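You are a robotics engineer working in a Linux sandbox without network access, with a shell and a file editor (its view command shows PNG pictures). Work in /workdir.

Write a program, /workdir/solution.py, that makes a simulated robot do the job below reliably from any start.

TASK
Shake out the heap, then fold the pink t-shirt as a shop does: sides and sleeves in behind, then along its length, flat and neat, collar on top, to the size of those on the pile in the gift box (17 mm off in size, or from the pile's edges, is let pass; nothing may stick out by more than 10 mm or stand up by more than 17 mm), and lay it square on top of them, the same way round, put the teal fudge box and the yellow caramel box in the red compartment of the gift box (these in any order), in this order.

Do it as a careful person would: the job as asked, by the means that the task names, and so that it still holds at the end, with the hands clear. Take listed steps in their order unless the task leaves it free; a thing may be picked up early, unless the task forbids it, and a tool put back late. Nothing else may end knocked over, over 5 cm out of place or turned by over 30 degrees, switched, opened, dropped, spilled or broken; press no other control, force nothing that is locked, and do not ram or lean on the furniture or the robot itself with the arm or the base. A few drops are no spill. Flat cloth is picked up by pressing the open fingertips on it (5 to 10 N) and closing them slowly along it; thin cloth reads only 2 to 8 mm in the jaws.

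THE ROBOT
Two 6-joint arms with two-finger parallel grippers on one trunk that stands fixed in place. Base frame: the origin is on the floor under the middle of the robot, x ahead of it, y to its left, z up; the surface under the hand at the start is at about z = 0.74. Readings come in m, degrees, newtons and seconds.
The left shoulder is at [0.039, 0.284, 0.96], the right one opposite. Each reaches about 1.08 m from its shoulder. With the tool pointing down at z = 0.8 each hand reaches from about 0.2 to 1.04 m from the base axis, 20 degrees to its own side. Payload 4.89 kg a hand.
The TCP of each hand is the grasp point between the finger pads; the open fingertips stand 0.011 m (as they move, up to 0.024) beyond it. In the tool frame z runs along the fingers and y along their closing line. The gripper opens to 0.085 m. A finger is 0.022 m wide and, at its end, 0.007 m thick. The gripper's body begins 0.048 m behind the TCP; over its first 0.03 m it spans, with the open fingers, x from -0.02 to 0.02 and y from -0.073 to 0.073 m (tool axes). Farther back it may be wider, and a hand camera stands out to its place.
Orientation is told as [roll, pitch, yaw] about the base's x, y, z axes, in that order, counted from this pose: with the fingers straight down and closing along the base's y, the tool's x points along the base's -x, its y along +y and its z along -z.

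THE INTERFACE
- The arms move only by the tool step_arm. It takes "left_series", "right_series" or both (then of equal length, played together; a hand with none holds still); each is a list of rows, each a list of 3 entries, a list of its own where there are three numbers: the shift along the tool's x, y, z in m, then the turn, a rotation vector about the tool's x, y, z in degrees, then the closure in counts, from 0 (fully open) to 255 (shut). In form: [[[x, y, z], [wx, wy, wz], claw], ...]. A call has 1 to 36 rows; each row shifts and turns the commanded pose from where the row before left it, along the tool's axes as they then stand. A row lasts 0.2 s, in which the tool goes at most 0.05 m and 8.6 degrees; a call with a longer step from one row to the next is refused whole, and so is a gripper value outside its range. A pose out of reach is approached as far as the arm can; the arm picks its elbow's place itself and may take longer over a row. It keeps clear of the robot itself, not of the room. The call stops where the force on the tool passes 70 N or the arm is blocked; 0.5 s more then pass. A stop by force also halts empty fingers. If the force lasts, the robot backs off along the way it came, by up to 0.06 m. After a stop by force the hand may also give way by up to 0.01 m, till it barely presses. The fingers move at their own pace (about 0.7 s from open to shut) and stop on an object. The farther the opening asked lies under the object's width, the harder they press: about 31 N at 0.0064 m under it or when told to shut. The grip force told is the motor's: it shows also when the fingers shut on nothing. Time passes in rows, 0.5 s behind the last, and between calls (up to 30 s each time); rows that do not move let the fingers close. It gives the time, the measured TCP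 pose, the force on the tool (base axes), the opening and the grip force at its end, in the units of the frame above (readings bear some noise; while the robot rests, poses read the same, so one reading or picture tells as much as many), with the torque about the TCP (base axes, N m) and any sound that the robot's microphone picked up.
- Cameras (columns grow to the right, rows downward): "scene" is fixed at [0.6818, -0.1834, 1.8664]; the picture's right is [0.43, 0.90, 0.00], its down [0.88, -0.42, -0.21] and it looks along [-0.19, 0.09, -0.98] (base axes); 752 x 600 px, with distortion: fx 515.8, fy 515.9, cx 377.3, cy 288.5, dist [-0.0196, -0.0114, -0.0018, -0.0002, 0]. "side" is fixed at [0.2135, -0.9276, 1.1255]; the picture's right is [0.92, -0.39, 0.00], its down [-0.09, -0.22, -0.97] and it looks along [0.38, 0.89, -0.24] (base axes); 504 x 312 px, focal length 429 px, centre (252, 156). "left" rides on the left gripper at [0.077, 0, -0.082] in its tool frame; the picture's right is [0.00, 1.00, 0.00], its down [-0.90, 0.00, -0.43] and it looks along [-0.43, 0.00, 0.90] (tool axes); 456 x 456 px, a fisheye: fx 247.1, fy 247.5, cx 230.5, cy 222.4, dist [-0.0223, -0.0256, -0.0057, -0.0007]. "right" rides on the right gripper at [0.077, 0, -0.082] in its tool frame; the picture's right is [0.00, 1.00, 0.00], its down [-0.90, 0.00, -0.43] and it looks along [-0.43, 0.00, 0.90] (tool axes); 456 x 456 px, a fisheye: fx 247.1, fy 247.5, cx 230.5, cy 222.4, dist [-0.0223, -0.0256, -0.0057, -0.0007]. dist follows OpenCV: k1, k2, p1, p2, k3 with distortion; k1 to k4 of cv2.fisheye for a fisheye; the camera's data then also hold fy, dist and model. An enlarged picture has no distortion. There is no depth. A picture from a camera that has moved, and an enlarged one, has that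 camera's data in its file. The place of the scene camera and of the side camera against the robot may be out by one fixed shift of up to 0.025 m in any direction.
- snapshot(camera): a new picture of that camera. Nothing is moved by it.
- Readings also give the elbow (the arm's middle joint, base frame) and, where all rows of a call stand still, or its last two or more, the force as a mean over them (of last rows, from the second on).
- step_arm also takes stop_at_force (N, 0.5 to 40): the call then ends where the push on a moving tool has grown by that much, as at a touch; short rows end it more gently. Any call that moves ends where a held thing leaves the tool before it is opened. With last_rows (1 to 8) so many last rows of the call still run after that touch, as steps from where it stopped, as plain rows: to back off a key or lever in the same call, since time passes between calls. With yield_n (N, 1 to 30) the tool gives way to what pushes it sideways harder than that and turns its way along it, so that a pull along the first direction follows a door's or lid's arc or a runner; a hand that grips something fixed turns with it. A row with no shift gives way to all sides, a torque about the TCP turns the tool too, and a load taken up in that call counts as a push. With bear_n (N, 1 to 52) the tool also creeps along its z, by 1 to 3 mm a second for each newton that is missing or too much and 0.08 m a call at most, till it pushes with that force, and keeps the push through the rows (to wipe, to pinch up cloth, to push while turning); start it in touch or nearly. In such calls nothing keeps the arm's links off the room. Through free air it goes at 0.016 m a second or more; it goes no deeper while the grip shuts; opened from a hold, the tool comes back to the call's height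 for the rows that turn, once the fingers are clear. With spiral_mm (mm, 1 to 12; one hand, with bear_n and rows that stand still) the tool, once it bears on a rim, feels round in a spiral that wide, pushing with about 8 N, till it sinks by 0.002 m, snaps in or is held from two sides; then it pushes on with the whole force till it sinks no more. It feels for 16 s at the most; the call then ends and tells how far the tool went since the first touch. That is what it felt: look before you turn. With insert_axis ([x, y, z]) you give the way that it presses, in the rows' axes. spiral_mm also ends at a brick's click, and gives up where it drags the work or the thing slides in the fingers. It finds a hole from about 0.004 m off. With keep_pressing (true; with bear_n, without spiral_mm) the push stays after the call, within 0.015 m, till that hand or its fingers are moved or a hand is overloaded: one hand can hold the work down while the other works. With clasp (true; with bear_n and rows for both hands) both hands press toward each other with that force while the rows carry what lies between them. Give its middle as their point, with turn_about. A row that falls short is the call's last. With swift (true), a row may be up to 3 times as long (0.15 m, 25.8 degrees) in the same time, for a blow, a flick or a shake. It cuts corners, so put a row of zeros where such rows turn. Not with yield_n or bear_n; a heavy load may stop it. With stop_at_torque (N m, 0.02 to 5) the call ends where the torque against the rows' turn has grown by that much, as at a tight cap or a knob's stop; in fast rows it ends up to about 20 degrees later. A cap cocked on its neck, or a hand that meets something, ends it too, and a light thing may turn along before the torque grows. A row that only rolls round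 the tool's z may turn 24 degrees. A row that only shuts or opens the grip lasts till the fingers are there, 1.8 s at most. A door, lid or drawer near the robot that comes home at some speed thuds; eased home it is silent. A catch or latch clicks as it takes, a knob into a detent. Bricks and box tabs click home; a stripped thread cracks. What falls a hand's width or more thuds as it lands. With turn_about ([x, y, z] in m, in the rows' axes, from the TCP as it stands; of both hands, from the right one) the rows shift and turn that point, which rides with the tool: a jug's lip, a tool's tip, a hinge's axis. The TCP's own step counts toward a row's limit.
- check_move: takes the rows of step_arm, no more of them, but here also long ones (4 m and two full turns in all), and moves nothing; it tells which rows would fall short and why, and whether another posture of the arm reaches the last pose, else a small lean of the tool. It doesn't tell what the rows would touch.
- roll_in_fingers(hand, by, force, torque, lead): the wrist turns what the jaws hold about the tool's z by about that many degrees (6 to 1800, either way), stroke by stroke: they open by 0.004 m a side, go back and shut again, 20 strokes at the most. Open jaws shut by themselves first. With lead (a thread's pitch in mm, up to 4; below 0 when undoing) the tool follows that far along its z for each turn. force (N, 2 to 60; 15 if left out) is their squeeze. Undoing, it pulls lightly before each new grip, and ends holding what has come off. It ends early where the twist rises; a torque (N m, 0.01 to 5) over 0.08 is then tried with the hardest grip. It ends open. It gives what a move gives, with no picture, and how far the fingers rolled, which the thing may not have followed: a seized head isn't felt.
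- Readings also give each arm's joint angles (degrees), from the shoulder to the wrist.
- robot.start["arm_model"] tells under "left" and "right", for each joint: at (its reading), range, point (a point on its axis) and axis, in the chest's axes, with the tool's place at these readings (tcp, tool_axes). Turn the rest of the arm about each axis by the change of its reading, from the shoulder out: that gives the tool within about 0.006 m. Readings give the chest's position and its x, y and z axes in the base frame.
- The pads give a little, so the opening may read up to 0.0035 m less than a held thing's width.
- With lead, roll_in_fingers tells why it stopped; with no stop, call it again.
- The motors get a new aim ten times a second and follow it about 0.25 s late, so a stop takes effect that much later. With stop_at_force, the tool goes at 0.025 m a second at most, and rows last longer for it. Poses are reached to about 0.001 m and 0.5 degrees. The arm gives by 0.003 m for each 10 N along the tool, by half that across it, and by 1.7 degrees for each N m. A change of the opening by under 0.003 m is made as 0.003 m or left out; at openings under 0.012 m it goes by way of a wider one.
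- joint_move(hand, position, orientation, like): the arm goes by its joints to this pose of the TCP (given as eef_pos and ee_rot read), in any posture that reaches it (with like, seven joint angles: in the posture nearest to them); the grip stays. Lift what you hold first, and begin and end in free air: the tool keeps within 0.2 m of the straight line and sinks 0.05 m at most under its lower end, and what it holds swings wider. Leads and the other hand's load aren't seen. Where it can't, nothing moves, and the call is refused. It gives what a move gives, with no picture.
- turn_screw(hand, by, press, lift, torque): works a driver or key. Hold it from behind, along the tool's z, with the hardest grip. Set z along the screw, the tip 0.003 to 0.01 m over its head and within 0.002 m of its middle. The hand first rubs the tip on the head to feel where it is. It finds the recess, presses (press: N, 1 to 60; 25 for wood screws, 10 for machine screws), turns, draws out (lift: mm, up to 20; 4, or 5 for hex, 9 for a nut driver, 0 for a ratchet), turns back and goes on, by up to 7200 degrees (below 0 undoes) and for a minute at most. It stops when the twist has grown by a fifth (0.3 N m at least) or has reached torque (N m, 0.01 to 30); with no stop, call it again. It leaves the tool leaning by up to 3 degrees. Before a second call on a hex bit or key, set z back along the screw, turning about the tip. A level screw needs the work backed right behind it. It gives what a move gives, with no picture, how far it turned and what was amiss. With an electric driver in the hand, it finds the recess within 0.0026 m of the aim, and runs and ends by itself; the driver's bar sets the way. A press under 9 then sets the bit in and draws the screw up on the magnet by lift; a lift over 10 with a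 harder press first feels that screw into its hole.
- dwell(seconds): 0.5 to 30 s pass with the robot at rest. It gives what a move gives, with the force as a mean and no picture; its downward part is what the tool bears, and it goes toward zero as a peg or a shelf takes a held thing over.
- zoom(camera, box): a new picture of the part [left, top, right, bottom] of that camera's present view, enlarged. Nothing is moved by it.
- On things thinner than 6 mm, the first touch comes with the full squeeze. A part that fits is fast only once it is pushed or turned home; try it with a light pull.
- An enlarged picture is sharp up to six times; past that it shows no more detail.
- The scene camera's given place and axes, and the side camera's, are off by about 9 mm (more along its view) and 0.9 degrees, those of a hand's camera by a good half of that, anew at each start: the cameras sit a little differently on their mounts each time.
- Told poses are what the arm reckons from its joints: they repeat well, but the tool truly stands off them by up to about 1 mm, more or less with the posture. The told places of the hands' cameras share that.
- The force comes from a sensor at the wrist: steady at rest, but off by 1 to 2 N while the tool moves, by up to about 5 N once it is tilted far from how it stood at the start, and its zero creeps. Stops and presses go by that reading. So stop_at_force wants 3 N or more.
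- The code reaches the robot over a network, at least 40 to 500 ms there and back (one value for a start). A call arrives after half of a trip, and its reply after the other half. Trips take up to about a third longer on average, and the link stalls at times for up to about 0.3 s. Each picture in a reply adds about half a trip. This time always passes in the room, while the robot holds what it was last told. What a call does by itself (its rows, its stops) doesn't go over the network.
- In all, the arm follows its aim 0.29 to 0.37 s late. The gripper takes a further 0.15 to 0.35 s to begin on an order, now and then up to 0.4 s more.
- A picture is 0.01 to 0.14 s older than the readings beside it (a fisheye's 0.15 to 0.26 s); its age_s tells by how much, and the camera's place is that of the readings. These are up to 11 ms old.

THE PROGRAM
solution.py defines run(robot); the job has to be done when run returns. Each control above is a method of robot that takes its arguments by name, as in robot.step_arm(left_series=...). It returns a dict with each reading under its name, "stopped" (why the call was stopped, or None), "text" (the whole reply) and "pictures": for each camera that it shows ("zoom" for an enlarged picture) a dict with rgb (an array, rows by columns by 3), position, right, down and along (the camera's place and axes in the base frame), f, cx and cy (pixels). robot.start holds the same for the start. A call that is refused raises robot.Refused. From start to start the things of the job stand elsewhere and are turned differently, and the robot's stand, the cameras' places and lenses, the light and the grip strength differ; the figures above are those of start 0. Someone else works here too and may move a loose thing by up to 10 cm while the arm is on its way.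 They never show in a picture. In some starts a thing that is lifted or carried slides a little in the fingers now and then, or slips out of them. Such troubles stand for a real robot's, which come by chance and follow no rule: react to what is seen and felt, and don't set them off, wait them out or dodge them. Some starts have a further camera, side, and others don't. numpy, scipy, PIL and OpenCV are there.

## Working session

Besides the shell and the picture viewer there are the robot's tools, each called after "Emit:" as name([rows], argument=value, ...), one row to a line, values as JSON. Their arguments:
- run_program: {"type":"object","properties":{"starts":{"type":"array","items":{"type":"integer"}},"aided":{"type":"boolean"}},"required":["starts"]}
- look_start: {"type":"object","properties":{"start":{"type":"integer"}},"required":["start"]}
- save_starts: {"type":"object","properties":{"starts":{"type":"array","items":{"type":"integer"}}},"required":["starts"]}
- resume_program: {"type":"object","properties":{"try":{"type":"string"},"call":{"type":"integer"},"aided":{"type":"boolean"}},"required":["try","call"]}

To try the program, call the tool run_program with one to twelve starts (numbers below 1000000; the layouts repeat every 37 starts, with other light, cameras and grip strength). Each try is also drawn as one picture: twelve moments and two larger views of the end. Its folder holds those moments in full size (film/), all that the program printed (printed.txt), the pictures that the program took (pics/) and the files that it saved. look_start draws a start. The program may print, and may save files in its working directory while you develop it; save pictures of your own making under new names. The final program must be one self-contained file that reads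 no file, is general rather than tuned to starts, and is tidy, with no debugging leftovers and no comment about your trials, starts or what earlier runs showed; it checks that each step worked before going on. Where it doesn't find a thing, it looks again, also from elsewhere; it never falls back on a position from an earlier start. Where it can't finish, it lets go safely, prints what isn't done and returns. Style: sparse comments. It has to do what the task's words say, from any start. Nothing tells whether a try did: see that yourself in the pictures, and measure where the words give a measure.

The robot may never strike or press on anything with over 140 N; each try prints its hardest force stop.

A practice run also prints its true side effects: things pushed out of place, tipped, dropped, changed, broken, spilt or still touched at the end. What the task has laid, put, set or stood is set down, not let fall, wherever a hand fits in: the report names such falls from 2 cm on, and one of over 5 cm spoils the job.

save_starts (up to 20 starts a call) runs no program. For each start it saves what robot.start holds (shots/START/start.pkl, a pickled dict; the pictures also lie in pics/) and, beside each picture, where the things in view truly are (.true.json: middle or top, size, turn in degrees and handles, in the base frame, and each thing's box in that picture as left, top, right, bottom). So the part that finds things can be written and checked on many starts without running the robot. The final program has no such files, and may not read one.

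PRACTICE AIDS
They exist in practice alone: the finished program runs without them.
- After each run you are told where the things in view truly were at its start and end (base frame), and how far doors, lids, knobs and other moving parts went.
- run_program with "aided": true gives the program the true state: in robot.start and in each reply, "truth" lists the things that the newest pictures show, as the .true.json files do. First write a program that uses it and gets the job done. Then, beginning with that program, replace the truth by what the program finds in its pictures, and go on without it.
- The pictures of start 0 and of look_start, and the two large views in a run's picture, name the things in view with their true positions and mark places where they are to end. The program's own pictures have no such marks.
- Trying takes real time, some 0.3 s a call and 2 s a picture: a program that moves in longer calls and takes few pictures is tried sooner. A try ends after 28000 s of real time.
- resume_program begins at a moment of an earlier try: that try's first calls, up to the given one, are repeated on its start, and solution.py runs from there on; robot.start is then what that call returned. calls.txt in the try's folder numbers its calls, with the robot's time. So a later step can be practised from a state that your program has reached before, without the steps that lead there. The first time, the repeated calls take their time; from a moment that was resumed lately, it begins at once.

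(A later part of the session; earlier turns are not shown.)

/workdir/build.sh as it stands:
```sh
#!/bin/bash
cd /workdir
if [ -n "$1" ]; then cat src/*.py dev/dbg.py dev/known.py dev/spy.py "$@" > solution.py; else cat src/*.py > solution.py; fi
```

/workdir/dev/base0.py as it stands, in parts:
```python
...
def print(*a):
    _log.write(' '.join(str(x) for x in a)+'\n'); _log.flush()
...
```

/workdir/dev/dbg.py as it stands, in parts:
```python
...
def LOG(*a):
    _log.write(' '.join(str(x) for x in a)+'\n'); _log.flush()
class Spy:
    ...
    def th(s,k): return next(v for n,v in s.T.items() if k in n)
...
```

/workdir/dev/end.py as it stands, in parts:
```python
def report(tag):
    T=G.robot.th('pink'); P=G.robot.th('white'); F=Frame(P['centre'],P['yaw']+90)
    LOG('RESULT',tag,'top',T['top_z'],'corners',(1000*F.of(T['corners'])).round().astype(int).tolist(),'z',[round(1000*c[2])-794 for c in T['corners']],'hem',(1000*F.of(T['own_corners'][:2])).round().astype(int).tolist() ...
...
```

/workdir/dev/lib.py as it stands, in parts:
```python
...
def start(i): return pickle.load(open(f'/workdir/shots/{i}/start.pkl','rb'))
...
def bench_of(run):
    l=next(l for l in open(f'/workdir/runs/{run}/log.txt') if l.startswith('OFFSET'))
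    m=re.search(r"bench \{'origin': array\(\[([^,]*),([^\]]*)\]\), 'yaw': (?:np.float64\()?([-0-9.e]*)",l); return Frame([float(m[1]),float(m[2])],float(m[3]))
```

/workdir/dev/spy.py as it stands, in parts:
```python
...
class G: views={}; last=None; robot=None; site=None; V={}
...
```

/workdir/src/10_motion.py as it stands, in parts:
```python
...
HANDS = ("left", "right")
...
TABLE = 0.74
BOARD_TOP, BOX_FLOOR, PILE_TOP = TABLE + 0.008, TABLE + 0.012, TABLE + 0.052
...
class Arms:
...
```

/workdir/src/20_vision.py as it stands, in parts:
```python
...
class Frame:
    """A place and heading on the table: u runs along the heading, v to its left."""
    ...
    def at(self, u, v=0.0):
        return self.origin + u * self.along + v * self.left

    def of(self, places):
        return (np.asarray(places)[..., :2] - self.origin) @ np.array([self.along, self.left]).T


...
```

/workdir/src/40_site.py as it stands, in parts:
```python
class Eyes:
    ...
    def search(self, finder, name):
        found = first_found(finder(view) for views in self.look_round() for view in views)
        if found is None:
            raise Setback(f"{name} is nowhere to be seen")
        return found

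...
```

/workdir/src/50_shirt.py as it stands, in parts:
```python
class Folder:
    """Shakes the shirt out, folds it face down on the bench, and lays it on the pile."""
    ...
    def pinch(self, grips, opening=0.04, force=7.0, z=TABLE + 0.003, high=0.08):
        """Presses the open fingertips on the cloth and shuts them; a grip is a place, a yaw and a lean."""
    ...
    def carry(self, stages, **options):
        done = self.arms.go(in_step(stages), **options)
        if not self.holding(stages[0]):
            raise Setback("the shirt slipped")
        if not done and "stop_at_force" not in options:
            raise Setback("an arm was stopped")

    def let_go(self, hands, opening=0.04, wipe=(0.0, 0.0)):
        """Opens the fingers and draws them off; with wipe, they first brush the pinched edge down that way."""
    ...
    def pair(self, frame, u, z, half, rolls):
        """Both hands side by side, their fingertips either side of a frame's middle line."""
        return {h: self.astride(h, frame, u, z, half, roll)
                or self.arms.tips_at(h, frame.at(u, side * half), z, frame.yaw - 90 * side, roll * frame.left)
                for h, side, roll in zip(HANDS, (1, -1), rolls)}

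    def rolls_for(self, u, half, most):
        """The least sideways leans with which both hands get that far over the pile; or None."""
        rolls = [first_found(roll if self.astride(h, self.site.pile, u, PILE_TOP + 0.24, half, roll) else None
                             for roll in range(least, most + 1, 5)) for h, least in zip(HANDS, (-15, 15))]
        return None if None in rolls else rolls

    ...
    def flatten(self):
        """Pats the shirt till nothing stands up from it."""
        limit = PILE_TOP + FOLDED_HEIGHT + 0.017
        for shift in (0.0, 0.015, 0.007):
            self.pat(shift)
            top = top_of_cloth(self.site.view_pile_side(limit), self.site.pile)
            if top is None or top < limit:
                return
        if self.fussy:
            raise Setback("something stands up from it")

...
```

```bash
cd /workdir && cat dev/chain.py && cat dev/spy.py && cat dev/dbg.py && cat dev/lay.py && cat dev/bund.py
```

```text
import numpy as np,itertools
def sim(ways,drag,tau,L=0.205,lin=0.5,N=14):
    K=len(ways); n=max(map(len,ways)); W=np.array([[w[0]]*(n-len(w))+list(w) for w in ways],float)
    dt=0.002; l=L/N; X=np.zeros((K,N+1,2)); X[:]=W[:,:1]; X[:,:,1]-=np.arange(N+1)*l; V=np.zeros_like(X)
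    a=W[:,0].copy(); b=a.copy(); first=np.full(K,np.nan); pitch=np.array([np.sin(0.6),-np.cos(0.6)])
    for s in range(-400,int((n*0.2+0.7)/dt)):
        t=max(0,s*dt)/0.2; i=min(int(t),n-1); j=min(i+1,n-1); aim=W[:,i]+(W[:,j]-W[:,i])*min(1,t-i)
        a+=(aim-a)*dt/tau; b+=(a-b)*dt/tau
        T=np.gradient(X,axis=1); T/=np.linalg.norm(T,axis=2,keepdims=True); Nn=T[...,::-1]*(1,-1); vn=(V*Nn).sum(2,keepdims=True)
        V+=dt*((0,-9.81)-drag*np.abs(vn)*vn*Nn-(lin+20*(s<0))*V); P=X+V*dt
        for _ in range(6):
            P[:,0]=b; P[:,1]=b+l*pitch
            for o in (0,1):
                d=P[:,o+1::2]-P[:,o:-1:2]; r=np.linalg.norm(d,axis=2,keepdims=True); c=0.5*(r-l)*d/r; P[:,o:-1:2]+=c; P[:,o+1::2]-=c
        c=0.004*(P[:,:-2]+P[:,2:]-2*P[:,1:-1]); P[:,1:-1]+=c; P[:,:-2]-=c/2; P[:,2:]-=c/2
        pen=np.maximum(-P[...,1],0); P[...,1]+=pen; dx=P[...,0]-X[...,0]; P[...,0]-=np.sign(dx)*np.minimum(np.abs(dx),0.8*pen)
        hit=np.isnan(first)&(pen[:,-1]>0); first[hit]=P[hit,-1,0]
        V=(P-X)/dt; X=P
    return first,X[:,-1,0]
h=0.199
def way(back,H,pump,drop,hb=0.035):
    w=[(0,hb)]+[(-back/2,hb),(-back,hb),(-back/2,(hb+H)/2),(0,H)]*pump; z=H
    for du,dz in drop: z=max(z-dz,-0.165); w.append((du,z))
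    return [(u,h+z) for u,z in w]+[(-0.072,0.015)]
if __name__=='__main__':
    drops={'now':((-.04,.13),(-.08,.14)),'straight':((0,.147),(-.04,.14)),'late':((0,.05),(-.02,.145),(-.06,.1)),'mid':((0,.1),(-.03,.143),(-.07,.1)),'hold':((0,0),(0,.147),(-.04,.14)),'retreat':((-.04,.06),(-.06,.145),(-.07,.1))}
    keys=list(itertools.product((0.16,0.22,0.28),(0.015,0.05,0.085),(1,2),drops)); ways=[way(b,H,p,drops[d]) for b,H,p,d in keys]
    R=np.array([sim(ways,drag,tau) for drag,tau in ((1.5,0.05),(1.5,0.1),(5,0.05),(5,0.1),(12,0.07))])*1000
    np.set_printoptions(precision=0,suppress=True,linewidth=200)
    print(keys[0],R[:,0,0],R[:,1,0])
    for i in np.argsort(-np.minimum(R[:,1],125).mean(0))[:40]: print(keys[i],R[:,0,i],R[:,1,i])

import pickle, traceback
_run=run
class G: views={}; last=None; robot=None; site=None; V={}
def wrapm(cls,name,after=None,before=None):
    f=getattr(cls,name)
    def g(s,*a,**k):
        if before: before(s,*a,**k)
        r=f(s,*a,**k)
        if after: after(s,r,*a,**k)
        return r
    g.__name__=name; setattr(cls,name,g)
def fr(f): return None if f is None else f'({f.origin[0]:.4f},{f.origin[1]:.4f}) yaw {f.yaw:.1f} size {f.length:.4f} x {f.width:.4f}'
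def _gap(A,ways,**kw):
    still={h:(A.position(h),A.axes(h)) for h in HANDS}
    g=min(A.gap({**still,**t}) for t,_ in A.path({h:w if isinstance(w,list) else [w] for h,w in ways.items()},0.05,15.0))
    if g<0.02: LOG('  gap',round(g,3))
wrapm(Arms,'go',before=_gap)
def _view(s,v,h):
    G.last=v; G.views[G.robot.n]=dict(v.__dict__)
wrapm(Eyes,'view',_view)
def plan(c,half,z,yaw): cv2.imwrite(f'plan_{G.robot.n:03d}.png',G.last.plan(Grid(c,half,0.001,yaw),z)[:,:,::-1])
def extra(p,half,cams=('side',)):
    for name in cams:
        c=G.robot.start['pictures'].get(name)
        if not c: continue
        v=View(c); u=v.project(p); r=half*c['f']/norm(p-v.position); H,Wd=v.rgb.shape[:2]; ry=r*(0.6 if name=='side' else 0.9)
        box=[int(x) for x in (max(0,u[0]-r),max(0,u[1]-ry),min(Wd,u[0]+r),min(H,u[1]+ry))]
        if box[2]-box[0]>30 and box[3]-box[1]>30:
            cv2.imwrite(f'{name}_{G.robot.n:03d}.png',G.robot.zoom(camera=name,box=box)['pictures']['zoom']['rgb'][:,:,::-1])
wrapm(Eyes,'true_height',lambda s,r,h,*a: LOG('HEIGHT',h,s.offset[h].round(4)))
def _site(s,r,a): G.site=s; LOG('SITE',{h:o.round(4) for h,o in s.eyes.offset.items()},'bench',fr(s.bench),'edge',fr(s.edge)); LOG('STYLE',round(s.hem_line,3),'bench',s.bench.origin.round(3),round(s.bench.yaw))
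wrapm(Site,'__init__',_site)
wrapm(Site,'measure_pile',lambda s,r: LOG('PILE',fr(s.pile),'| COMP',fr(s.compartment)))
def _follow(s,r,*a): LOG('FOLLOW',fr(s.pile),'| COMP',fr(s.compartment)); plan(s.pile.at(-0.06),0.24,PILE_TOP+0.018,s.pile.yaw)
wrapm(Site,'follow_box',_follow)
def _see(s,r,z=0.745,h=0):
    plan(s.middle,0.3,z,s.bench.yaw); q=s.bench.of(r[1]); LOG('SEEN',q.min(0).round(3),q.max(0).round(3),'body',fr(b:=body_of(r[1],s.bench)),b and 'lop %.3f'%lopsided(r[1],b))
wrapm(Folder,'see',_see)
wrapm(Folder,'fold_grips',lambda s,r,*a: r and LOG('GRIPS',a[2] if len(a[2])==1 else '',r and {h:(round(y),l.round()) for h,(y,l) in r.items()}))
def _bundle(s,o,frame,*a):
    b=squared(o,frame); LOG('BUNDLE',fr(b),'out %.4f'%sticking_out(o,b),'vs pile',G.site.pile.of(b.origin).round(4),round(b.yaw-G.site.pile.yaw,1))
wrapm(Folder,'check_bundle',before=_bundle)
for _n in 'take_up shake_by_one_hand take_second_cuff shake_by_both_hands smooth fold_left fold_right fold_length lay_on_pile pat check_pile take_from_box draw_nearer put_down'.split():
    wrapm(Folder,_n,before=lambda s,*a,_n=_n: LOG('STEP',_n,'call',G.robot.n))
wrapm(Folder,'see_laid',lambda s,r,*a: plan(s.middle+0.05*s.bench.left,0.3,0.75,s.bench.yaw))
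wrapm(Packer,'move',before=lambda s,h,l,p,*a: LOG('MOVE',h,p.round(3),a))
def _locate(s,r,c):
    T=G.robot.T and G.robot.th(c); LOG('LID',c,r[0],fr(r[1]),*(['err',(1000*r[1].of(T['centre'][:2])).round(1),round(wrap(r[1].yaw-T['yaw'],180),1)] if T else []))
wrapm(Packer,'locate',_locate)
_fc=find_cuff
def find_cuff(*a):
    r=_fc(*a); LOG('CUFF %.1f'%r[0],fr(r[1]),r[2]); return r
_si=Setback.__init__
def _init(s,*a): _si(s,*a); LOG('SETBACK',type(s).__name__,*a)
Setback.__init__=_init
def main(robot): _run(robot)
def run(robot):
    G.robot=robot=Spy(robot)
    try: main(robot)
    except Exception:
        LOG(traceback.format_exc())
        if type(robot.r).__name__=='Fake': raise
    finally: pickle.dump(G.views,open('views.pkl','wb'))
_toc=top_of_cloth
def top_of_cloth(v,p):
    r=_toc(v,p); T=G.robot.T and G.robot.th('pink'); LOG('TOP',r and round(r,4),'true',T and T['top_z'],'cam',v.position.round(3)); return r

import time


_log=open('log.txt','w')
def LOG(*a):
    _log.write(' '.join(str(x) for x in a)+'\n'); _log.flush()
class Spy:
    def __init__(s,r):
        s.r=r; s.start=r.start; s.Refused=r.Refused; s.n=0; s.t0=time.time(); s.T={}; s.keep(r.start)
    def keep(s,o):
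        for t in o.get('truth') or []: s.T[t['name']]=t
    def __getattr__(s,name):
        f=getattr(s.r,name)
        def call(**kw):
            o=f(**kw); s.n+=1; s.keep(o)
            n=max([len(v) for k,v in kw.items() if k.endswith('series')]+[0])
            opt={k:v for k,v in kw.items() if not k.endswith('series')}
            LOG(f"[{s.n}] {name} n={n} {opt} wall {time.time()-s.t0:.0f} t={o.get('time')}")
            for h in HANDS:
                if h+'_series' in kw: LOG('    ',h,o[h+'_eef_pos'],o[h+'_ee_rot'],o[h+'_ft_force'],o[h+'_opening'],o[h+'_grasp_force'])
            for ln in o['text'].split('\n'):
                if ln and not ln.startswith(('left_','right_','time','chest','pictures','left joints allow','right joints allow','truth','taken','stops so far')) and 'f, cx and cy' not in ln: LOG('     >',ln[:200])
            if name=='step_arm' or name=='zoom':
                for t in o.get('truth') or []:
                    if 'pink' in t['name'] and t!=getattr(s,'_l',None): LOG('    T',t['own_corners'],t['neck'],t['lies_open'],t['top_z']); s._l=t
            return o
        return call
    def th(s,k): return next(v for n,v in s.T.items() if k in n)
def zoom_at(robot,c,p,half):
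    d=np.asarray(p)-c['position']; z=d@c['along']; u=np.array([c['cx']+c['f']*(d@c['right'])/z,c['cy']+c['f']*(d@c['down'])/z]); r=half*c['f']/z
    return robot.zoom(camera='scene',box=[int(x) for x in (max(0,u[0]-r),max(0,u[1]-r),min(752,u[0]+r),min(600,u[1]+r))])['pictures']['zoom']
"""lay.py RUN..: the neck along the pile, stage by stage"""
import sys,glob,re,numpy as np
def nums(l): return [[float(y) for y in re.findall(r'-?[\d.]+(?:e-?\d+)?',x)] for x in re.findall(r'\[[^\[\]]*\]',l)]
tab=[]
for r in sys.argv[1:]:
  for d in sorted(glob.glob(f'/workdir/runs/{r}_start*')):
    T=None; step=''; ev=[]; laid=None
    for l in open(d+'/log.txt'):
        if l.startswith('STEP'):
            step=l.split()[1]
            if step=='lay_on_pile': ev=[]
        if l.startswith('PILE'): m=re.findall(r'-?\d+\.\d+',l); P=np.array(m[:2],float); a=np.radians(float(m[2])); U=np.array([np.cos(a),np.sin(a)]); V=np.array([-U[1],U[0]])
        if l.startswith('AXIS'): blen=float(l.split('size')[1].split()[0])
        if l.startswith('['): cur=dict(step=step,kind='pinch' if 'bear_n' in l else 'move'); ev.append(cur)
        if l.startswith('     left'): cur['L']=np.array(nums(l)[0]); cur['lo']=float(l.split()[-2])
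        if l.startswith('     right'): cur['R']=np.array(nums(l)[0]); cur['ro']=float(l.split()[-2])
        if l.startswith('    T'): T=np.array(nums(l))
        if ev and T is not None: ev[-1]['T']=T
        if l.startswith('RESULT laid'): laid=np.array(nums(l)[:4]); lz=l.split()[3]
        if l.startswith('EDGES'): E=np.array(l.split('[')[1].split(']')[0].split(),float)
        if l.startswith('RESULT  '):
            j=max(k for k,e in enumerate(ev) if e['step']=='lay_on_pile' and e['kind']=='pinch'); es=[e for e in ev[j:] if e['step']=='lay_on_pile' and 'L' in e]
            c=np.array(nums(l)[:4]); s=''
            for e in es[2:]:
                m=(e['L']+e['R'])/2; n=e['T'][4]; s+=' |h %4.0f,%3.0f n %4.0f,%3.0f,%3.0f'%(1e3*(m[:2]-P)@U,1e3*(m[2]-.794),1e3*(n[:2]-P)@U,1e3*(n[:2]-P)@V,1e3*(n[2]-.794))
            print(d.split('start')[1],'%.0f'%(1e3*blen),'%.1f %.1f'%(1e3*es[0]['lo'],1e3*es[0]['ro']),s,'| fold',np.sort(laid[:,0])[:2],np.sort(c[:,0])[:2],E[:2],lz)
"""bund.py RUN [max]: strip, bundle (and pile) crops for each fold"""
import sys,glob,re,cv2,numpy as np
cells=[]
for d in sorted(sum((glob.glob(f'/workdir/runs/{r}_start*') if '_' not in r else [f'/workdir/runs/{r}'] for r in sys.argv[1:]),[])):
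    t=open(d+'/log.txt').read(); n=0; step=''; seq=[]
    for l in t.split('\n'):
        m=re.match(r'\[(\d+)\]',l)
        if m: n=int(m[1])
        if l.startswith('STEP'): step=l.split()[1]
        if l.startswith('SEEN') and step=='fold_length': seq=[n]
        if l.startswith('BUNDLE'):
            if step=='lay_on_pile': seq=seq[:1]+[n]; cells.append([d,seq,l])
            else: cells[-1][1].append(n)
ims=[]
for d,seq,l in cells:
    row=[]
    for k,n in enumerate(seq):
        im=cv2.imread(max(f for f in glob.glob(d+'/plan_*.png') if int(f[-7:-4])<=n))
        row.append(cv2.resize(im[70:530,180:420],(136,260),interpolation=cv2.INTER_AREA) if k==0 else im[170:430,190:410] if k==1 else im[50:310,125:355])
    if len(row)<3: row.append(np.zeros((260,230,3),np.uint8))
    row=np.hstack(row[:3]); cv2.putText(row,d.split('start')[1],(2,16),0,0.55,(0,0,0),2); ims.append(row)
ims+=[np.zeros_like(ims[0])]*(-len(ims)%3)
cv2.imwrite('/workdir/dev/v.jpg',np.vstack([np.hstack(ims[i:i+3]) for i in range(0,len(ims),3)]),[1,88])
```

```bash
cd /workdir && cat src/40_site.py src/60_sweets.py; grep -E "^(RESULT|EDGES|BUNDLE|TOP|SETB)" runs/036_start*/log.txt | cut -c1-260 | head -70
```

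```text
class Eyes:
    """The hand cameras, with how far each sits off its told place."""

    LOOKOUTS = (((0.58, 0.24, 0), (0.62, -0.33, 0)), ((0.8, 0.3, -20), (0.8, -0.3, 20)),
                ((0.45, 0.45, 30), (0.45, -0.5, -40)), ((0.55, 0.1, -60), (0.7, -0.55, 90)))

    def __init__(self, arms):
        self.arms = arms
        self.offset = {h: np.zeros(3) for h in HANDS}

    def view(self, hand):
        view = View(self.arms.robot.snapshot(camera=hand)["pictures"][hand])
        view.position += self.arms.axes(hand) @ self.offset[hand]
        return view

    def over(self, hand, place, height, yaw):
        """The pose that holds a camera at a height above a place, or as near to it as the arm gets upright."""
        base = self.arms.base[hand][:2]
        tool = np.asarray(place[:2]) + 0.077 * heading(yaw)
        tool = base + unit(tool - base) * np.clip(norm(tool - base), 0.3, 0.84)
        return Pose(np.append(tool, TABLE + height - 0.082), self.arms.yaw_for(hand, tool, yaw), (0, 0), 0)

    def look(self, hand, place, height, yaw, others=None):
        self.arms.travel({hand: self.over(hand, place, height, yaw), **(others or {})}, settle=1)
        return self.view(hand)

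    def look_round(self):
        """Yields both hands' pictures of the table, from one pair of places after another."""
        for places in self.LOOKOUTS:
            self.arms.travel({h: Pose((x, y, TABLE + 0.42), yaw, (0, 0), 0) for h, (x, y, yaw) in zip(HANDS, places)}, 1)
            yield [self.view(h) for h in HANDS]

    def search(self, finder, name):
        found = first_found(finder(view) for views in self.look_round() for view in views)
        if found is None:
            raise Setback(f"{name} is nowhere to be seen")
        return found

    def true_up(self, places, heights):
        """Sees the same things from one spot with each hand turned both ways: half their shift is the camera's error."""
        arms, views = self.arms, {h: [] for h in places}
        away = {h: p[:2] - arms.base[h][:2] for h, p in places.items()}
        spots = {h: arms.base[h][:2] + unit(d) * np.clip(norm(d), 0.42, 0.8) for h, d in away.items()}
        for turn in (-90, 90):
            arms.travel({h: self.over(h, spot, heights[h], arms.arm_bearing(h, spot) + turn) for h, spot in spots.items()}, 1)
            for h in places:
                views[h].append(self.view(h))
        for h, (first, second) in views.items():
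            shift = shift_between(first, second, places[h], 0.17, places[h][2])
            if shift is not None and norm(shift) < 0.04:
                half = np.append(shift / 2, 0.0)
                self.offset[h] -= arms.axes(h).T @ half
                first.position += half
                second.position -= half
        return views

    def true_height(self, hand, place, z, half, yaw, others):
        """Sees a flat thing from either side: its shift tells how far the camera's height is off."""
        first, second = (self.look(hand, place + side * 0.12 * perp(heading(yaw)), 0.42, yaw, others) for side in (1, -1))
        shift, base = shift_between(first, second, place, half, z), (second.position - first.position)[:2]
        if shift is not None and norm(base) > 0.1:
            error = (first.position[2] - z) * (1 / (1 - shift @ base / norm(base) ** 2) - 1)
            self.offset[hand] += self.arms.axes(hand).T @ (np.clip(error, -0.025, 0.025) * UP)


class Site:
    """Where the pile and the compartment are, and the bench: the clear stretch of table to their right."""

    WHOLE_TABLE = ((0.7, 0.0), (0.6, 0.85), 0.003)

    def __init__(self, arms):
        self.arms, self.eyes = arms, Eyes(arms)
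        box = cloth = None
        for views in self.eyes.look_round():
            box = box or first_found(find_box(view, *self.WHOLE_TABLE) for view in views)
            cloth = first_found(find_cloth(view, *self.WHOLE_TABLE) for view in views[::-1])
            if box and cloth is not None:
                break
        else:
            raise Setback("the gift box or the shirt is nowhere to be seen")
        self.pile, self.compartment = box
        head_on = abs(self.pile.yaw) < 20
        self.edge = find_table_edge(views[1], self.pile) or Frame(self.pile.at(-0.275), 0.0 if head_on else self.pile.yaw)
        self.bench = self.choose_bench([0] if head_on else range(-50, 51, 5))
        self.hem_line = max([0.405] + [u for u in np.arange(0.405, 0.431, 0.005) if self.stretch(self.bench, u) < 1.03])
        self.heap = cloth.mean(0)
        places = {"left": np.append(self.pile.at(-0.03), PILE_TOP), "right": np.append(self.heap, TABLE + 0.01)}
        self.heap_views = self.eyes.true_up(places, {"left": 0.42, "right": 0.38})["right"]
        self.eyes.true_height("left", self.pile.origin, PILE_TOP, 0.085, self.pile.yaw, {"right": arms.parked("right")})

    def stretch(self, bench, u):
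        """The farthest that an arm has to reach to fold a shirt with its hem at u."""
        places = {"left": ((0, 0.143), (-0.02, 0.015), (-0.29, -0.225)), "right": ((0, -0.143), (-0.29, 0.225))}
        return max(norm(bench.at(u + du, v) - self.arms.base[h][:2]) for h in HANDS for du, v in places[h])

    def choose_bench(self, turns):
        """The frame, from collar to hem, in which the flat shirt fits beside the box and both arms reach it best."""
        edge, choices = self.edge, []
        shape = np.array([(u, side * v) for u, v in ((0, 0.09), (0.1, 0.25), (0.16, 0.22), (0.45, 0.17)) for side in (1, -1)])
        for turn in turns:
            u, v = Frame((0, 0), turn).at(shape[:, :1], shape[:, 1:]).T
            for depth in np.arange(0.012, 0.3, 0.01) if np.ptp(v) < 0.565 else ():
                bench = Frame(edge.at(depth - u.min()), edge.yaw + turn)
                overlap = self.pile.of(bench.at(shape[:, :1], shape[:, 1:]))[:, 1].max() + 0.153
                bench = Frame(bench.origin - overlap / (edge.left @ self.pile.left) * edge.left, bench.yaw)
                near = max(0.0, 0.345 - bench.origin[0])
                choices.append((max(self.stretch(bench, 0.42), 0.975) + 0.001 * abs(bench.yaw) + 0.1 * depth + 2 * near, bench))
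        return min(choices, key=lambda choice: choice[0])[1]

    def at(self, u, v, height):
        return np.append(self.bench.at(u, v), TABLE + height)

    def view_box(self, u, v):
        outward = self.pile.origin - self.arms.base["left"][:2]
        yaw = bearing(outward) if norm(outward) > 0.85 else self.pile.yaw
        return self.eyes.look("left", self.pile.at(u, v), 0.42, yaw, {"right": self.arms.parked("right")})

    def view_pile_side(self, z):
        """The right hand's picture of the pile from the bench, with its camera at height z."""
        arms, pile = self.arms, self.pile
        yaw, lean = arms.yaw_for("right", pile.origin, pile.yaw + 90), 35 * pile.left
        camera = orientation(yaw, lean) @ ((0.077, 0.0, -0.082) + self.eyes.offset["right"])
        arms.travel({"right": Pose(np.append(pile.at(0, -0.27), z) - camera, yaw, lean, 0), "left": arms.parked("left")}, 1)
        return self.eyes.view("right")

    def measure_pile(self):
        for v in (0.0, 0.0, 0.06):
            box = find_box(self.view_box(-0.05, v), self.pile.origin, 0.32)
            box = box or self.eyes.search(lambda view: find_box(view, *self.WHOLE_TABLE), "the pile")
            moved = norm(box[0].origin - self.pile.origin)
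            self.pile, self.compartment = box
            if moved < 0.04:
                return

    def follow_box(self, u=-0.05):
        """Finds the box again by its compartment, now that the pile is covered; gives the picture."""
        for v in (0.0, 0.06, -0.06):
            view = self.view_box(u, v)
            floor = refind_compartment(view, self.compartment)
            if floor is not None:
                if norm(floor.origin - self.compartment.origin) > 0.006:
                    place = floor.at(*self.compartment.of(self.pile.origin))
                    self.pile, self.compartment = Frame(place, floor.yaw - 90, self.pile.length, self.pile.width), floor
                return view
        raise Setback("the compartment is nowhere to be seen")

    def on_board(self, place, margin=0.0):
        along, across = self.compartment.of(place)
        return abs(along) < 0.135 + margin and abs(across + 0.104) < 0.21 + margin

    def on_bench(self, place):
        return not self.on_board(place, 0.05) and self.edge.of(place)[0] > 0.02


class Packer:
    """Puts the sweet boxes in the compartment, one in each half."""

    def __init__(self, site):
        self.site, self.arms, self.eyes = site, site.arms, site.eyes
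        self.packed = {}
        self.view = site.follow_box(-0.15)

    def footing(self, place):
        floor = self.site.compartment
        if (np.abs(floor.of(place)) < (floor.length / 2, floor.width / 2)).all():
            return BOX_FLOOR
        return BOARD_TOP if self.site.on_board(place) else TABLE

    def inside(self, lid):
        floor = self.site.compartment
        corners = floor.of([lid.at(u * lid.length / 2, v * lid.width / 2) for u in (1, -1) for v in (1, -1)])
        return (np.abs(corners) < (floor.length / 2 + 0.003, floor.width / 2 + 0.003)).all()

    def locate(self, colour):
        """Finds a sweet box, and measures it from straight above with the hand that is to take it."""
        top = BOARD_TOP + SWEET_HEIGHT
        lid = find_sweet(self.view, self.site.compartment.origin, 0.3, colour, top)
        for turn in (0, 0, 40, -40):
            if lid is None:
                lid = self.eyes.search(lambda view: find_sweet(view, *Site.WHOLE_TABLE[:2], colour, top), f"the {colour} box")
            expected = lid.origin
            hand, other = HANDS[::1 if expected[1] > -0.1 else -1]
            view = self.eyes.look(hand, expected, 0.33, self.site.pile.yaw + turn, {other: self.arms.parked(other)})
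            lid = find_sweet(view, expected, 0.2, colour, self.footing(expected) + SWEET_HEIGHT)
            if lid is not None and norm(lid.origin - expected) < 0.02:
                return hand, lid
        raise Missed(f"the {colour} box couldn't be measured")

    def against_wall(self, lid):
        """Whether the gift box's wall leaves no room for a finger at one of the sweet box's ends."""
        along, across = self.site.compartment.of([lid.at(u, v) for u in (0.06, -0.06) for v in (0.011, -0.011)]).T
        return ((np.abs(along) < 0.13) & (across < 0.032)).any()

    def grip_pose(self, place, turn, yaw, tilt, height):
        lean, width = tilt * heading(yaw), SWEET_LENGTH if turn % 180 else SWEET_WIDTH
        return Pose(fingertips_at(place, self.footing(place) + height, yaw, lean, width + 0.005), yaw, lean)

    def choose_grip(self, hand, lid, place, yaw, turns, tilts):
        """The turn to the box, the two yaws and the least tilt about the closing line with which the arm moves it there."""
        arms = self.arms
        for tilt in tilts:
            ways = [(turn, arms.yaw_for(hand, lid.origin, lid.yaw + turn)) for turn in turns]
            for turn, way in sorted(ways, key=lambda pair: abs(pair[1] - arms.arm_bearing(hand, lid.origin))):
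                ends = (way, way if yaw is None else arms.yaw_for(hand, place, yaw))
                poses = [self.grip_pose(p, turn, end, tilt, z) for p, end in zip((lid.origin, place), ends) for z in (0, 0.06)]
                if abs(way - arms.arm_bearing(hand, lid.origin)) < 150 and all(arms.fits(hand, q.p, q.lean) for q in poses):
                    return turn, ends, tilt
        return None

    def move(self, hand, lid, place, turn, yaws, tilt):
        """Takes a sweet box by its ends or its sides, and sets it down at a place."""
        arms = self.arms
        width = SWEET_LENGTH if turn % 180 else lid.width
        wide = claw_for(width + 0.014)
        high, low, down, up = (self.grip_pose(lid.origin, turn, yaws[0], tilt, z) for z in (0.1, 0.031, 0.006, 0.055))
        arms.travel({hand: high.after(Pose(claw=wide))})
        held = arms.go({hand: low}) and arms.go({hand: down}, stop_at_force=5)
        if held:
            arms.work_claws([hand], [claw_for(width - 0.007)])
            held = abs(arms.opening(hand) - width) < 0.006 and arms.now[hand + "_grasp_force"] > 5
        if held:
            over, low, down = (self.grip_pose(place, turn, yaws[1], tilt, z) for z in (0.051, 0.031, 0.0))
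            held = arms.go({hand: [up, over, low]})
            if arms.opening(hand) > width - 0.005:
                arms.go({hand: down}, stop_at_force=3)
        arms.work_claws([hand], [wide])
        arms.go({hand: Pose(arms.position(hand) - 0.07 * arms.axes(hand)[:, 2])})
        if not held:
            raise Missed("the fingers didn't keep hold of it")

    def pack(self, colour):
        site, misses = self.site, 0
        for _ in range(8):
            try:
                hand, lid = self.locate(colour)
                taken = [site.compartment.of(other.origin)[0] for other in self.packed.values()]
                side = -np.sign(taken[0]) if taken else np.sign(site.compartment.of(lid.origin)[0] + 1e-6)
                place = site.compartment.at(side * 0.056)
                grip = self.choose_grip(hand, lid, place, site.pile.yaw, (90, 270), (0, 4, -4, 8, 12, 16, 20, 25))
                by_sides = misses == 2 or self.against_wall(lid)
                if grip is None or by_sides:
                    turns, misses = (0, 180) if by_sides else (0, 90, 180, 270), 0
                    place = site.compartment.at(-0.22)
                    grip = self.choose_grip(hand, lid, place, None, turns, sorted(range(-30, 31, 5), key=abs))
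                if grip is None:
                    raise Setback(f"the {colour} box is out of reach")
                self.move(hand, lid, place, *grip)
            except Missed:
                misses += 1
            self.view = site.follow_box(-0.15)
            lid = find_sweet(self.view, site.compartment.origin, 0.3, colour, BOX_FLOOR + SWEET_HEIGHT)
            if lid is not None and self.inside(lid):
                self.packed[colour] = lid
                return
        raise Setback(f"the {colour} box couldn't be put in")
runs/036_start150/log.txt:SETBACK Setback the shirt slipped
runs/036_start150/log.txt:BUNDLE (0.6259,-0.1964) yaw 4.4 size 0.2106 x 0.1752 out 0.0024 vs pile [-0.1133 -0.5029] 45.6
runs/036_start150/log.txt:RESULT laid top 0.844 corners [[-99, 78], [-93, -82], [57, -90], [57, 80]] z [26, 20, 19, 24] hem [[-57, 71], [-53, -62]] neck [23. 19.]
runs/036_start150/log.txt:TOP 0.838 true 0.836 cam [ 0.865 -0.096  0.829]
runs/036_start150/log.txt:TOP 0.836 true 0.835 cam [ 0.865 -0.096  0.829]
runs/036_start150/log.txt:TOP 0.835 true 0.834 cam [ 0.865 -0.096  0.832]
runs/036_start150/log.txt:SETBACK Setback something stands up from it
runs/036_start153/log.txt:BUNDLE (0.4799,-0.1549) yaw -0.6 size 0.2062 x 0.1795 out 0.0048 vs pile [-0.0306 -0.4016] 7.2
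runs/036_start153/log.txt:RESULT laid top 0.841 corners [[-92, -87], [91, -80], [64, 72], [-101, 81]] z [22, 15, 1, 9] hem [[52, 34], [74, -56]] neck [ 77. -16.]
runs/036_start153/log.txt:TOP 0.831 true 0.831 cam [ 0.529 -0.028  0.831]
runs/036_start153/log.txt:TOP 0.825 true 0.826 cam [ 0.528 -0.028  0.83 ]
runs/036_start153/log.txt:EDGES [-17.  22.  -1.   5.]
runs/036_start153/log.txt:RESULT  top 0.826 corners [[-105, -92], [85, -85], [71, 79], [-132, 69]] z [8, 7, 3, 14] hem [[51, 36], [69, -54]] neck [84. -9.]
runs/036_start153/log.txt:BUNDLE (0.5450,0.2384) yaw -4.5 size 0.2274 x 0.1910 out 0.0073 vs pile [-0.0192 -0.0031] 3.2
runs/036_start153/log.txt:SETBACK Setback it doesn't lie square on the pile
runs/036_start153/log.txt:SETBACK Missed it lay in the gift box
runs/036_start155/log.txt:BUNDLE (0.4911,-0.0707) yaw 2.2 size 0.2083 x 0.1770 out 0.0050 vs pile [-0.1151 -0.3938] 4.5
runs/036_start155/log.txt:RESULT laid top 0.837 corners [[-96, 76], [-93, -85], [114, -59], [87, 83]] z [28, 21, 0, 8] hem [[87, 44], [93, -50]] neck [100.  -6.]
runs/036_start155/log.txt:TOP 0.832 true 0.829 cam [0.609 0.049 0.829]
runs/036_start155/log.txt:TOP 0.83 true 0.827 cam [0.609 0.049 0.829]
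runs/036_start155/log.txt:TOP 0.828 true 0.826 cam [0.613 0.049 0.83 ]
runs/036_start155/log.txt:EDGES [-8. 11. -3. -2.]
runs/036_start155/log.txt:RESULT  top 0.826 corners [[-118, 74], [-109, -86], [92, -75], [80, 92]] z [18, 5, 7, 6] hem [[83, 49], [89, -50]] neck [94.  3.]
runs/036_start155/log.txt:BUNDLE (0.6109,0.3170) yaw 1.1 size 0.2290 x 0.1795 out 0.0025 vs pile [-0.0104 -0.0017] 3.3
runs/036_start156/log.txt:BUNDLE (0.5699,-0.1956) yaw -1.7 size 0.2156 x 0.1844 out 0.0066 vs pile [-0.1477 -0.4129] -3.4
runs/036_start156/log.txt:RESULT laid top 0.838 corners [[-94, 82], [-90, -88], [122, -55], [119, 70]] z [9, 24, -11, -1] hem [[89, 46], [52, -73]] neck [116.  -0.]
runs/036_start156/log.txt:TOP 0.824 true 0.829 cam [ 0.714 -0.048  0.831]
runs/036_start156/log.txt:EDGES [  2. -11.  -2.   1.]
runs/036_start156/log.txt:RESULT  top 0.829 corners [[-99, 82], [-97, -90], [126, -53], [119, 73]] z [24, 14, -10, -3] hem [[91, 48], [55, -77]] neck [118.   2.]
runs/036_start156/log.txt:BUNDLE (0.7113,0.2211) yaw 2.8 size 0.2219 x 0.1862 out 0.0038 vs pile [ 0.0058 -0.0005] 1.2
runs/036_start158/log.txt:BUNDLE (0.5348,-0.1277) yaw 1.7 size 0.2152 x 0.1667 out 0.0017 vs pile [-0.1192 -0.5157] 43.7
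runs/036_start158/log.txt:RESULT laid top 0.843 corners [[-93, -73], [78, -97], [98, 80], [-80, 81]] z [4, 4, 7, 6] hem [[-15, 61], [21, -47]] neck [101. -11.]
runs/036_start158/log.txt:TOP 0.837 true 0.835 cam [ 0.79  -0.025  0.83 ]
runs/036_start158/log.txt:TOP 0.834 true 0.833 cam [ 0.788 -0.025  0.83 ]
runs/036_start158/log.txt:TOP 0.835 true 0.833 cam [ 0.787 -0.024  0.829]
runs/036_start158/log.txt:SETBACK Setback something stands up from it
runs/036_start162/log.txt:BUNDLE (0.4771,-0.1826) yaw 3.4 size 0.2064 x 0.1730 out 0.0040 vs pile [-0.0076 -0.4067] 7.6
runs/036_start162/log.txt:RESULT laid top 0.843 corners [[-90, 85], [-86, -84], [88, -77], [87, 89]] z [23, 14, 2, 15] hem [[97, 56], [54, -40]] neck [96. 11.]
runs/036_start162/log.txt:TOP 0.833 true 0.834 cam [ 0.495 -0.047  0.829]
runs/036_start162/log.txt:TOP 0.832 true 0.833 cam [ 0.495 -0.046  0.83 ]
runs/036_start162/log.txt:TOP 0.831 true 0.832 cam [ 0.494 -0.046  0.83 ]
runs/036_start162/log.txt:SETBACK Setback something stands up from it
runs/036_start163/log.txt:SETBACK Missed its cuff was out of reach
runs/036_start163/log.txt:BUNDLE (0.7060,-0.1425) yaw 1.0 size 0.2064 x 0.1854 out 0.0068 vs pile [-0.1354 -0.3958] 4.1
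runs/036_start163/log.txt:RESULT laid top 0.844 corners [[-101, 80], [-96, -83], [77, -63], [50, 86]] z [21, 18, 5, 12] hem [[27, 78], [-21, -16]] neck [79. 10.]
runs/036_start163/log.txt:TOP 0.839 true 0.834 cam [ 0.849 -0.023  0.831]
runs/036_start163/log.txt:TOP 0.834 true 0.83 cam [ 0.849 -0.026  0.828]
runs/036_start163/log.txt:TOP 0.832 true 0.829 cam [ 0.848 -0.024  0.829]
runs/036_start163/log.txt:SETBACK Setback something stands up from it
runs/036_start164/log.txt:BUNDLE (0.4840,-0.2260) yaw 1.6 size 0.2057 x 0.1780 out 0.0015 vs pile [-0.0782 -0.406 ] 1.8
runs/036_start164/log.txt:RESULT laid top 0.834 corners [[-93, 84], [-86, -84], [102, -79], [96, 80]] z [27, 13, 11, 6] hem [[86, 55], [88, -36]] neck [104.   1.]
runs/036_start164/log.txt:TOP 0.823 true 0.823 cam [ 0.563 -0.091  0.83 ]
runs/036_start164/log.txt:EDGES [ 2.  5.  2. -2.]
runs/036_start164/log.txt:RESULT  top 0.823 corners [[-107, 85], [-99, -87], [106, -77], [91, 89]] z [12, 14, 7, 1] hem [[86, 55], [90, -37]] neck [108.   3.]
runs/036_start164/log.txt:BUNDLE (0.5622,0.1810) yaw 0.7 size 0.2345 x 0.1881 out 0.0043 vs pile [-0.0019  0.0014] 1.0
runs/036_start166/log.txt:BUNDLE (0.4848,-0.1242) yaw 2.4 size 0.2043 x 0.1754 out 0.0040 vs pile [-0.1018 -0.4002] 6.2
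runs/036_start166/log.txt:RESULT laid top 0.834 corners [[-91, -81], [109, -74], [84, 87], [-98, 85]] z [30, 10, 7, 11] hem [[84, 87], [88, -54]] neck [ 98. -20.]
runs/036_start166/log.txt:TOP 0.824 true 0.825 cam [ 0.598 -0.     0.831]
runs/036_start166/log.txt:EDGES [-10.   6.   5.   8.]
runs/036_start166/log.txt:RESULT  top 0.825 corners [[-101, -87], [91, -89], [83, 89], [-110, 78]] z [13, 5, 5, 13] hem [[83, 89], [88, -55]] neck [100. -19.]
runs/036_start166/log.txt:BUNDLE (0.6049,0.2679) yaw -4.3 size 0.2276 x 0.2027 out 0.0072 vs pile [-0.0081 -0.001 ] -0.5
runs/036_start166/log.txt:SETBACK Setback it isn't folded to size
runs/036_start166/log.txt:SETBACK Missed it lay in the gift box
runs/036_start166/log.txt:SETBACK Setback it doesn't open out
runs/036_start187/log.txt:BUNDLE (0.6248,-0.1854) yaw 2.0 size 0.2081 x 0.1773 out 0.0028 vs pile [-0.1197 -0.4932] 43.8
runs/036_start187/log.txt:RESULT laid top 0.836 corners [[-91, 88], [-95, -83], [94, -88], [45, 111]] z [11, 19, 4, 13] hem [[30, 61], [-6, -77]] neck [98.  0.]
runs/036_start187/log.txt:TOP 0.834 true 0.835 cam [ 0.864 -0.1    0.829]
runs/036_start187/log.txt:TOP 0.834 true 0.834 cam [ 0.863 -0.098  0.83 ]
runs/036_start187/log.txt:TOP 0.834 true 0.834 cam [ 0.864 -0.1    0.83 ]
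runs/036_start187/log.txt:SETBACK Setback something stands up from it
```

```bash
cd /workdir && cat > dev/reachlay.py <<'E'
import glob,re,pickle,types,numpy as np
src=''.join(open(f).read() for f in sorted(glob.glob('/workdir/src/*.py'))); exec(src)
P={}
for d in sorted(glob.glob('/workdir/runs/03*_start*')):
    n=int(re.search(r'start(\d+)',d)[1])
    try: l=[x for x in open(d+'/log.txt') if x.startswith('PILE')]
    except: continue
    if l: P[n]=list(map(float,re.findall(r'-?\d+\.\d+',l[0])[:3]))
A=Arms.__new__(Arms); A.base={"left": np.array([0.06, 0.42, 0.96]), "right": np.array([0.06, -0.42, 0.96])}
for n in sorted(P,key=lambda n:(n%37,n)):
    F=Folder.__new__(Folder); F.arms=A; F.site=types.SimpleNamespace(pile=Frame(P[n][:2],P[n][2],.229,.189))
    out=[]
    for most in (15,30,45):
        out.append(next((round(u,3) for u in np.arange(0.205,-0.1,-0.01) if F.rolls_for(u,0.064,most)),None))
    print(n%37,n,P[n],out)
E
python3 dev/reachlay.py | awk '{print}' | sed 's/np.float64//g' | awk '!s[$1]++'
```

```text
0 111 [0.6684, 0.2523, -3.9] [(0.205), (0.205), (0.205)]
1 112 [0.5615, 0.2819, 4.0] [(0.205), (0.205), (0.205)]
2 2 [1.0429, 0.1048, -41.8] [None, (-0.055), (0.015)]
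3 40 [0.6225, 0.2679, 9.2] [(0.205), (0.205), (0.205)]
4 115 [0.6135, 0.1133, -2.3] [(0.205), (0.205), (0.205)]
5 5 [0.5665, 0.2392, -7.1] [(0.205), (0.205), (0.205)]
6 43 [0.6649, 0.209, 3.1] [(0.205), (0.205), (0.205)]
7 7 [0.6191, 0.318, -3.0] [(0.205), (0.205), (0.205)]
8 45 [0.7046, 0.2214, 1.2] [(0.205), (0.205), (0.205)]
9 120 [0.6202, 0.2449, -3.1] [(0.205), (0.205), (0.205)]
10 10 [0.9703, 0.1758, -42.0] [None, (0.015), (0.115)]
11 122 [0.5616, 0.2625, 3.5] [(0.205), (0.205), (0.205)]
12 123 [0.5123, 0.1855, 1.0] [(0.205), (0.205), (0.205)]
13 13 [0.5185, 0.1826, -8.1] [(0.205), (0.205), (0.205)]
14 14 [0.5118, 0.2238, -4.1] [(0.205), (0.205), (0.205)]
15 15 [0.8648, 0.2444, -3.5] [(0.065), (0.095), (0.095)]
16 53 [0.565, 0.181, 0.0] [(0.205), (0.205), (0.205)]
17 54 [0.7109, 0.255, -2.8] [(0.205), (0.205), (0.205)]
18 18 [0.6129, 0.2709, -4.2] [(0.205), (0.205), (0.205)]
19 19 [0.565, 0.3041, -5.9] [(0.205), (0.205), (0.205)]
```

```bash
cd /workdir && cat > dev/swing.py <<'E'
def _move_bundle(self, bundle):
    pile, half = self.site.pile, 0.064
    hanging, end = pile.length - 0.03, 0.043 - pile.length / 2
    choices = [(0.185, 30)] + [(u, 45) for u in np.arange(0.175, end, -0.01)]
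    far, rolls = next(((u, rolls) for u, most in choices if (rolls := self.rolls_for(u, half, most))), (end, (15, 45)))
    LOG('FAR',far,rolls)
    def holding(frame, way):
        return [self.pair(frame, u, PILE_TOP + height, half, rolls) for u, height in way]
    grip, low = Frame(bundle.at(bundle.length / 2 - 0.015), bundle.yaw), TABLE - PILE_TOP
    self.pinch({h: (grip.at(0, side * half), grip.yaw - 90 * side, roll * grip.left)
                for h, side, roll in zip(HANDS, (1, -1), rolls)}, 0.05, 10.0, TABLE + 0.006)
    self.middle = bundle.origin
    self.carry(holding(grip, ((-0.03, low + 0.07), (-0.15, low + 0.21), (-0.17, hanging + 0.04))))
    self.middle = pile.origin
    def note(tag):
        T=G.robot.th('pink'); P=G.robot.th('white'); F=Frame(P['centre'],P['yaw']+90)
        c=np.array(T['own_corners']); 
        LOG('TRIAL',tag,'|hem',(1000*F.of(c[:2,:2])).round().astype(int).tolist(),(1000*c[:2,2]-794).round().astype(int).tolist(),'sh',(1000*F.of(c[2:,:2])).round().astype(int).tolist(),'neck',(1000*F.of(T['neck'][:2])).round().astype(int).tolist(),round(1000*T['neck'][2]-794),'top',T['top_z'])
    rng=np.random.default_rng(int(abs(pile.origin[0])*1e6))
    if far>0.18:
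        tail=[(end + 0.025, 0.05), (end, 0.015)]
        V={'N0':(0.135,[(0.12,hanging),(0.07,hanging-0.025)]+tail),
           'N1':(0.135,[(0.125,hanging-0.03),(0.07,hanging-0.045)]+tail),
           'N2':(0.16,[(0.155,hanging-0.04),(0.07,hanging-0.06)]+tail),
           'N3':(0.185,[(0.175,hanging-0.04),(0.07,hanging-0.06)]+tail),
           'N4':(0.185,[(0.175,hanging-0.04),(0.12,hanging-0.09),(0.04,0.05),(end,0.03),(end,0.015)]),
           'N5':(0.185,[(0.17,hanging-0.02),(0.07,hanging-0.035)]+tail),
           'N6':(0.185,[(0.18,hanging-0.04),(0.09,0.07),(end+0.01,0.025),(end,0.015)]),
           }
        keys=list(rng.permutation(list(V)))+list(rng.permutation(list(V)))
        for k in keys:
            s,way=V[k]
            self.carry(holding(pile, [(s, hanging + 0.04)] + [(s, hanging + 0.02)] * 3), step=0.035)
            note(k+' hang')
            self.carry(holding(pile, way), step=0.03); note(k+' laid')
            if k is keys[-1]: break
            self.carry(holding(pile, [(end+0.06,0.1),(0.1,hanging+0.04)]), step=0.04)
    else:
        def sw(b,H,hold,drop): return [(-b/2,.035),(-b,.035),(-b/2,(.035+H)/2),(0,H)]+[(0,H)]*hold+drop(H)
        D={'now':lambda H:[(-.04,H-.13),(-.08,-.165)],'st':lambda H:[(0,H-.147),(-.04,-.165)],'late':lambda H:[(0,H-.05),(-.02,-.15),(-.05,-.165)],'mid':lambda H:[(0,H-.1),(-.03,-.165)]}
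        V=[(.16,.015,0,'now'),(.22,.035,1,'st'),(.16,.035,1,'st'),(.28,.035,1,'st'),(.22,.015,1,'st'),(.22,.035,0,'st'),(.22,.035,0,'late'),(.28,.035,0,'late'),(.28,.035,0,'mid'),(.22,.035,1,'now'),(.22,.035,2,'st')]
        fars=[far,0.005] if far>0.04 else [far,far]
        keys=[(f,V[i]) for f in fars for i in rng.permutation(len(V))]
        for n,(f,(b,H,hold,d)) in enumerate(keys):
            self.carry(holding(pile, [(f, hanging + 0.035)] * 4), step=0.035)
            tag=f'S f={f:.3f} {b} {H} {hold} {d}'
            self.carry(holding(pile, [(f + du, hanging + dz) for du, dz in sw(b,H,hold,D[d])]), step=0.148, turn=25.0); note(tag+' swung')
            self.carry(holding(pile, [(end+0.01, 0.028),(end, 0.015)]), step=0.03); note(tag+' laid')
            if n==len(keys)-1: break
            self.carry(holding(pile, [(min(f,end+0.06),0.1),(f,hanging+0.04)]), step=0.04)
    self.let_go(HANDS, 0.045)
    report('laid')
    raise Late
Folder.move_bundle=_move_bundle
E
sed -i 's/limit = PILE_TOP + FOLDED_HEIGHT + 0.017/limit = PILE_TOP + FOLDED_HEIGHT + 0.019/' src/50_shirt.py
echo 'VAR={"all":dict(wall=1250,sweets=0,redo=0)}' > dev/var.py
./build.sh dev/end.py dev/swing.py dev/var.py && cat dev/dry.py | head -60 && timeout 500 python3 dev/dry.py 0 2>&1 | tail -5
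```

```text
"""dry run of solution.py with a kinematic robot and made-up outlines"""
import sys,os,numpy as np
sys.path.insert(0,'/workdir/dev')
from fake import Fake,FLAT,STRIP,sym,poly
os.makedirs('/tmp/fk',exist_ok=True); os.chdir('/tmp/fk')
for i in sys.argv[1:]:
    g={}; exec(open('/workdir/solution.py').read(),g); R=Fake(int(i)); R.start.setdefault('truth',[])
    T={t['name']:t for t in R.start['truth']}; Frame=g['Frame']; P=T.get('folded white t-shirt')
    import json,glob
    for f in glob.glob(f'/workdir/shots/{i}/pics/*.true.json'):
        for t in json.load(open(f))['things']: T.setdefault(t['name'],t)
    if i=='2': T['folded white t-shirt']=dict(name='folded white t-shirt',centre=[1.045,0.103,0.783],yaw=-131.0)
    R.start['truth']=list(T.values()); P=T['folded white t-shirt']; pile=Frame(P['centre'],P['yaw']+90,.229,.189); comp=Frame(pile.at(-.163),P['yaw']+180,.242,.056)
    g['find_box']=lambda *a:(pile,comp); g['refind_compartment']=lambda *a: comp; g['find_table_edge']=lambda *a: None; g['shift_between']=lambda *a: None
    def who():
        f=sys._getframe(); n=[]
        while f: n.append(f.f_code.co_name); f=f.f_back
        return n
    def cloth(view,around,*a,**k):
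        n=who(); S=g['G'].site
        if S is None or 'take_up' in n: return poly([(.1,.1),(.1,-.1),(-.1,-.1),(-.1,.1)])+T['pink t-shirt']['centre'][:2]
        B=S.bench
        if 'check_pile' in n: q=STRIP*(.53,1)*(-1,1)-(.113,0); B=pile
        elif 'take_far_end' in n: q=poly([(.2,-.3),(.3,0),(.3,.17),(.15,0)])
        elif 'shake_out' in n or 'smooth' in n: q=FLAT+(0.4,0)
        elif 'fold_left' in n: q=FLAT+(S.hem_line+.02,0)
        elif 'fold_right' in n: q=FLAT+(S.hem_line+.02,0); q[:,1]=np.minimum(q[:,1],.092)
        elif 'fold_length' in n: q=STRIP+(S.hem_line+.02,0)
        else: q=STRIP*(.53,1)+(.24,0)
        return B.at(q[:,:1],q[:,1:])
    g['find_cloth']=cloth; g['print_area']=lambda *a: 0.004 if 'check_pile' in who() else 0.0
    g['Packer'].pack=lambda *a: None
    g['run'](R); t=open('log.txt').read()
    print(i,'calls',g['G'].robot.n,'t',round(R.t),[l for l in t.split('\n') if l.startswith(('SETB','  gap','GRIPS ('))][:6],t.split('STEP ')[-1].split('\n')[0])
  File "<string>", line 876, in repeat_if_missed
  File "<string>", line 1469, in g
  File "<string>", line 1236, in lay_on_pile
  File "<string>", line 1602, in _move_bundle
Late
```

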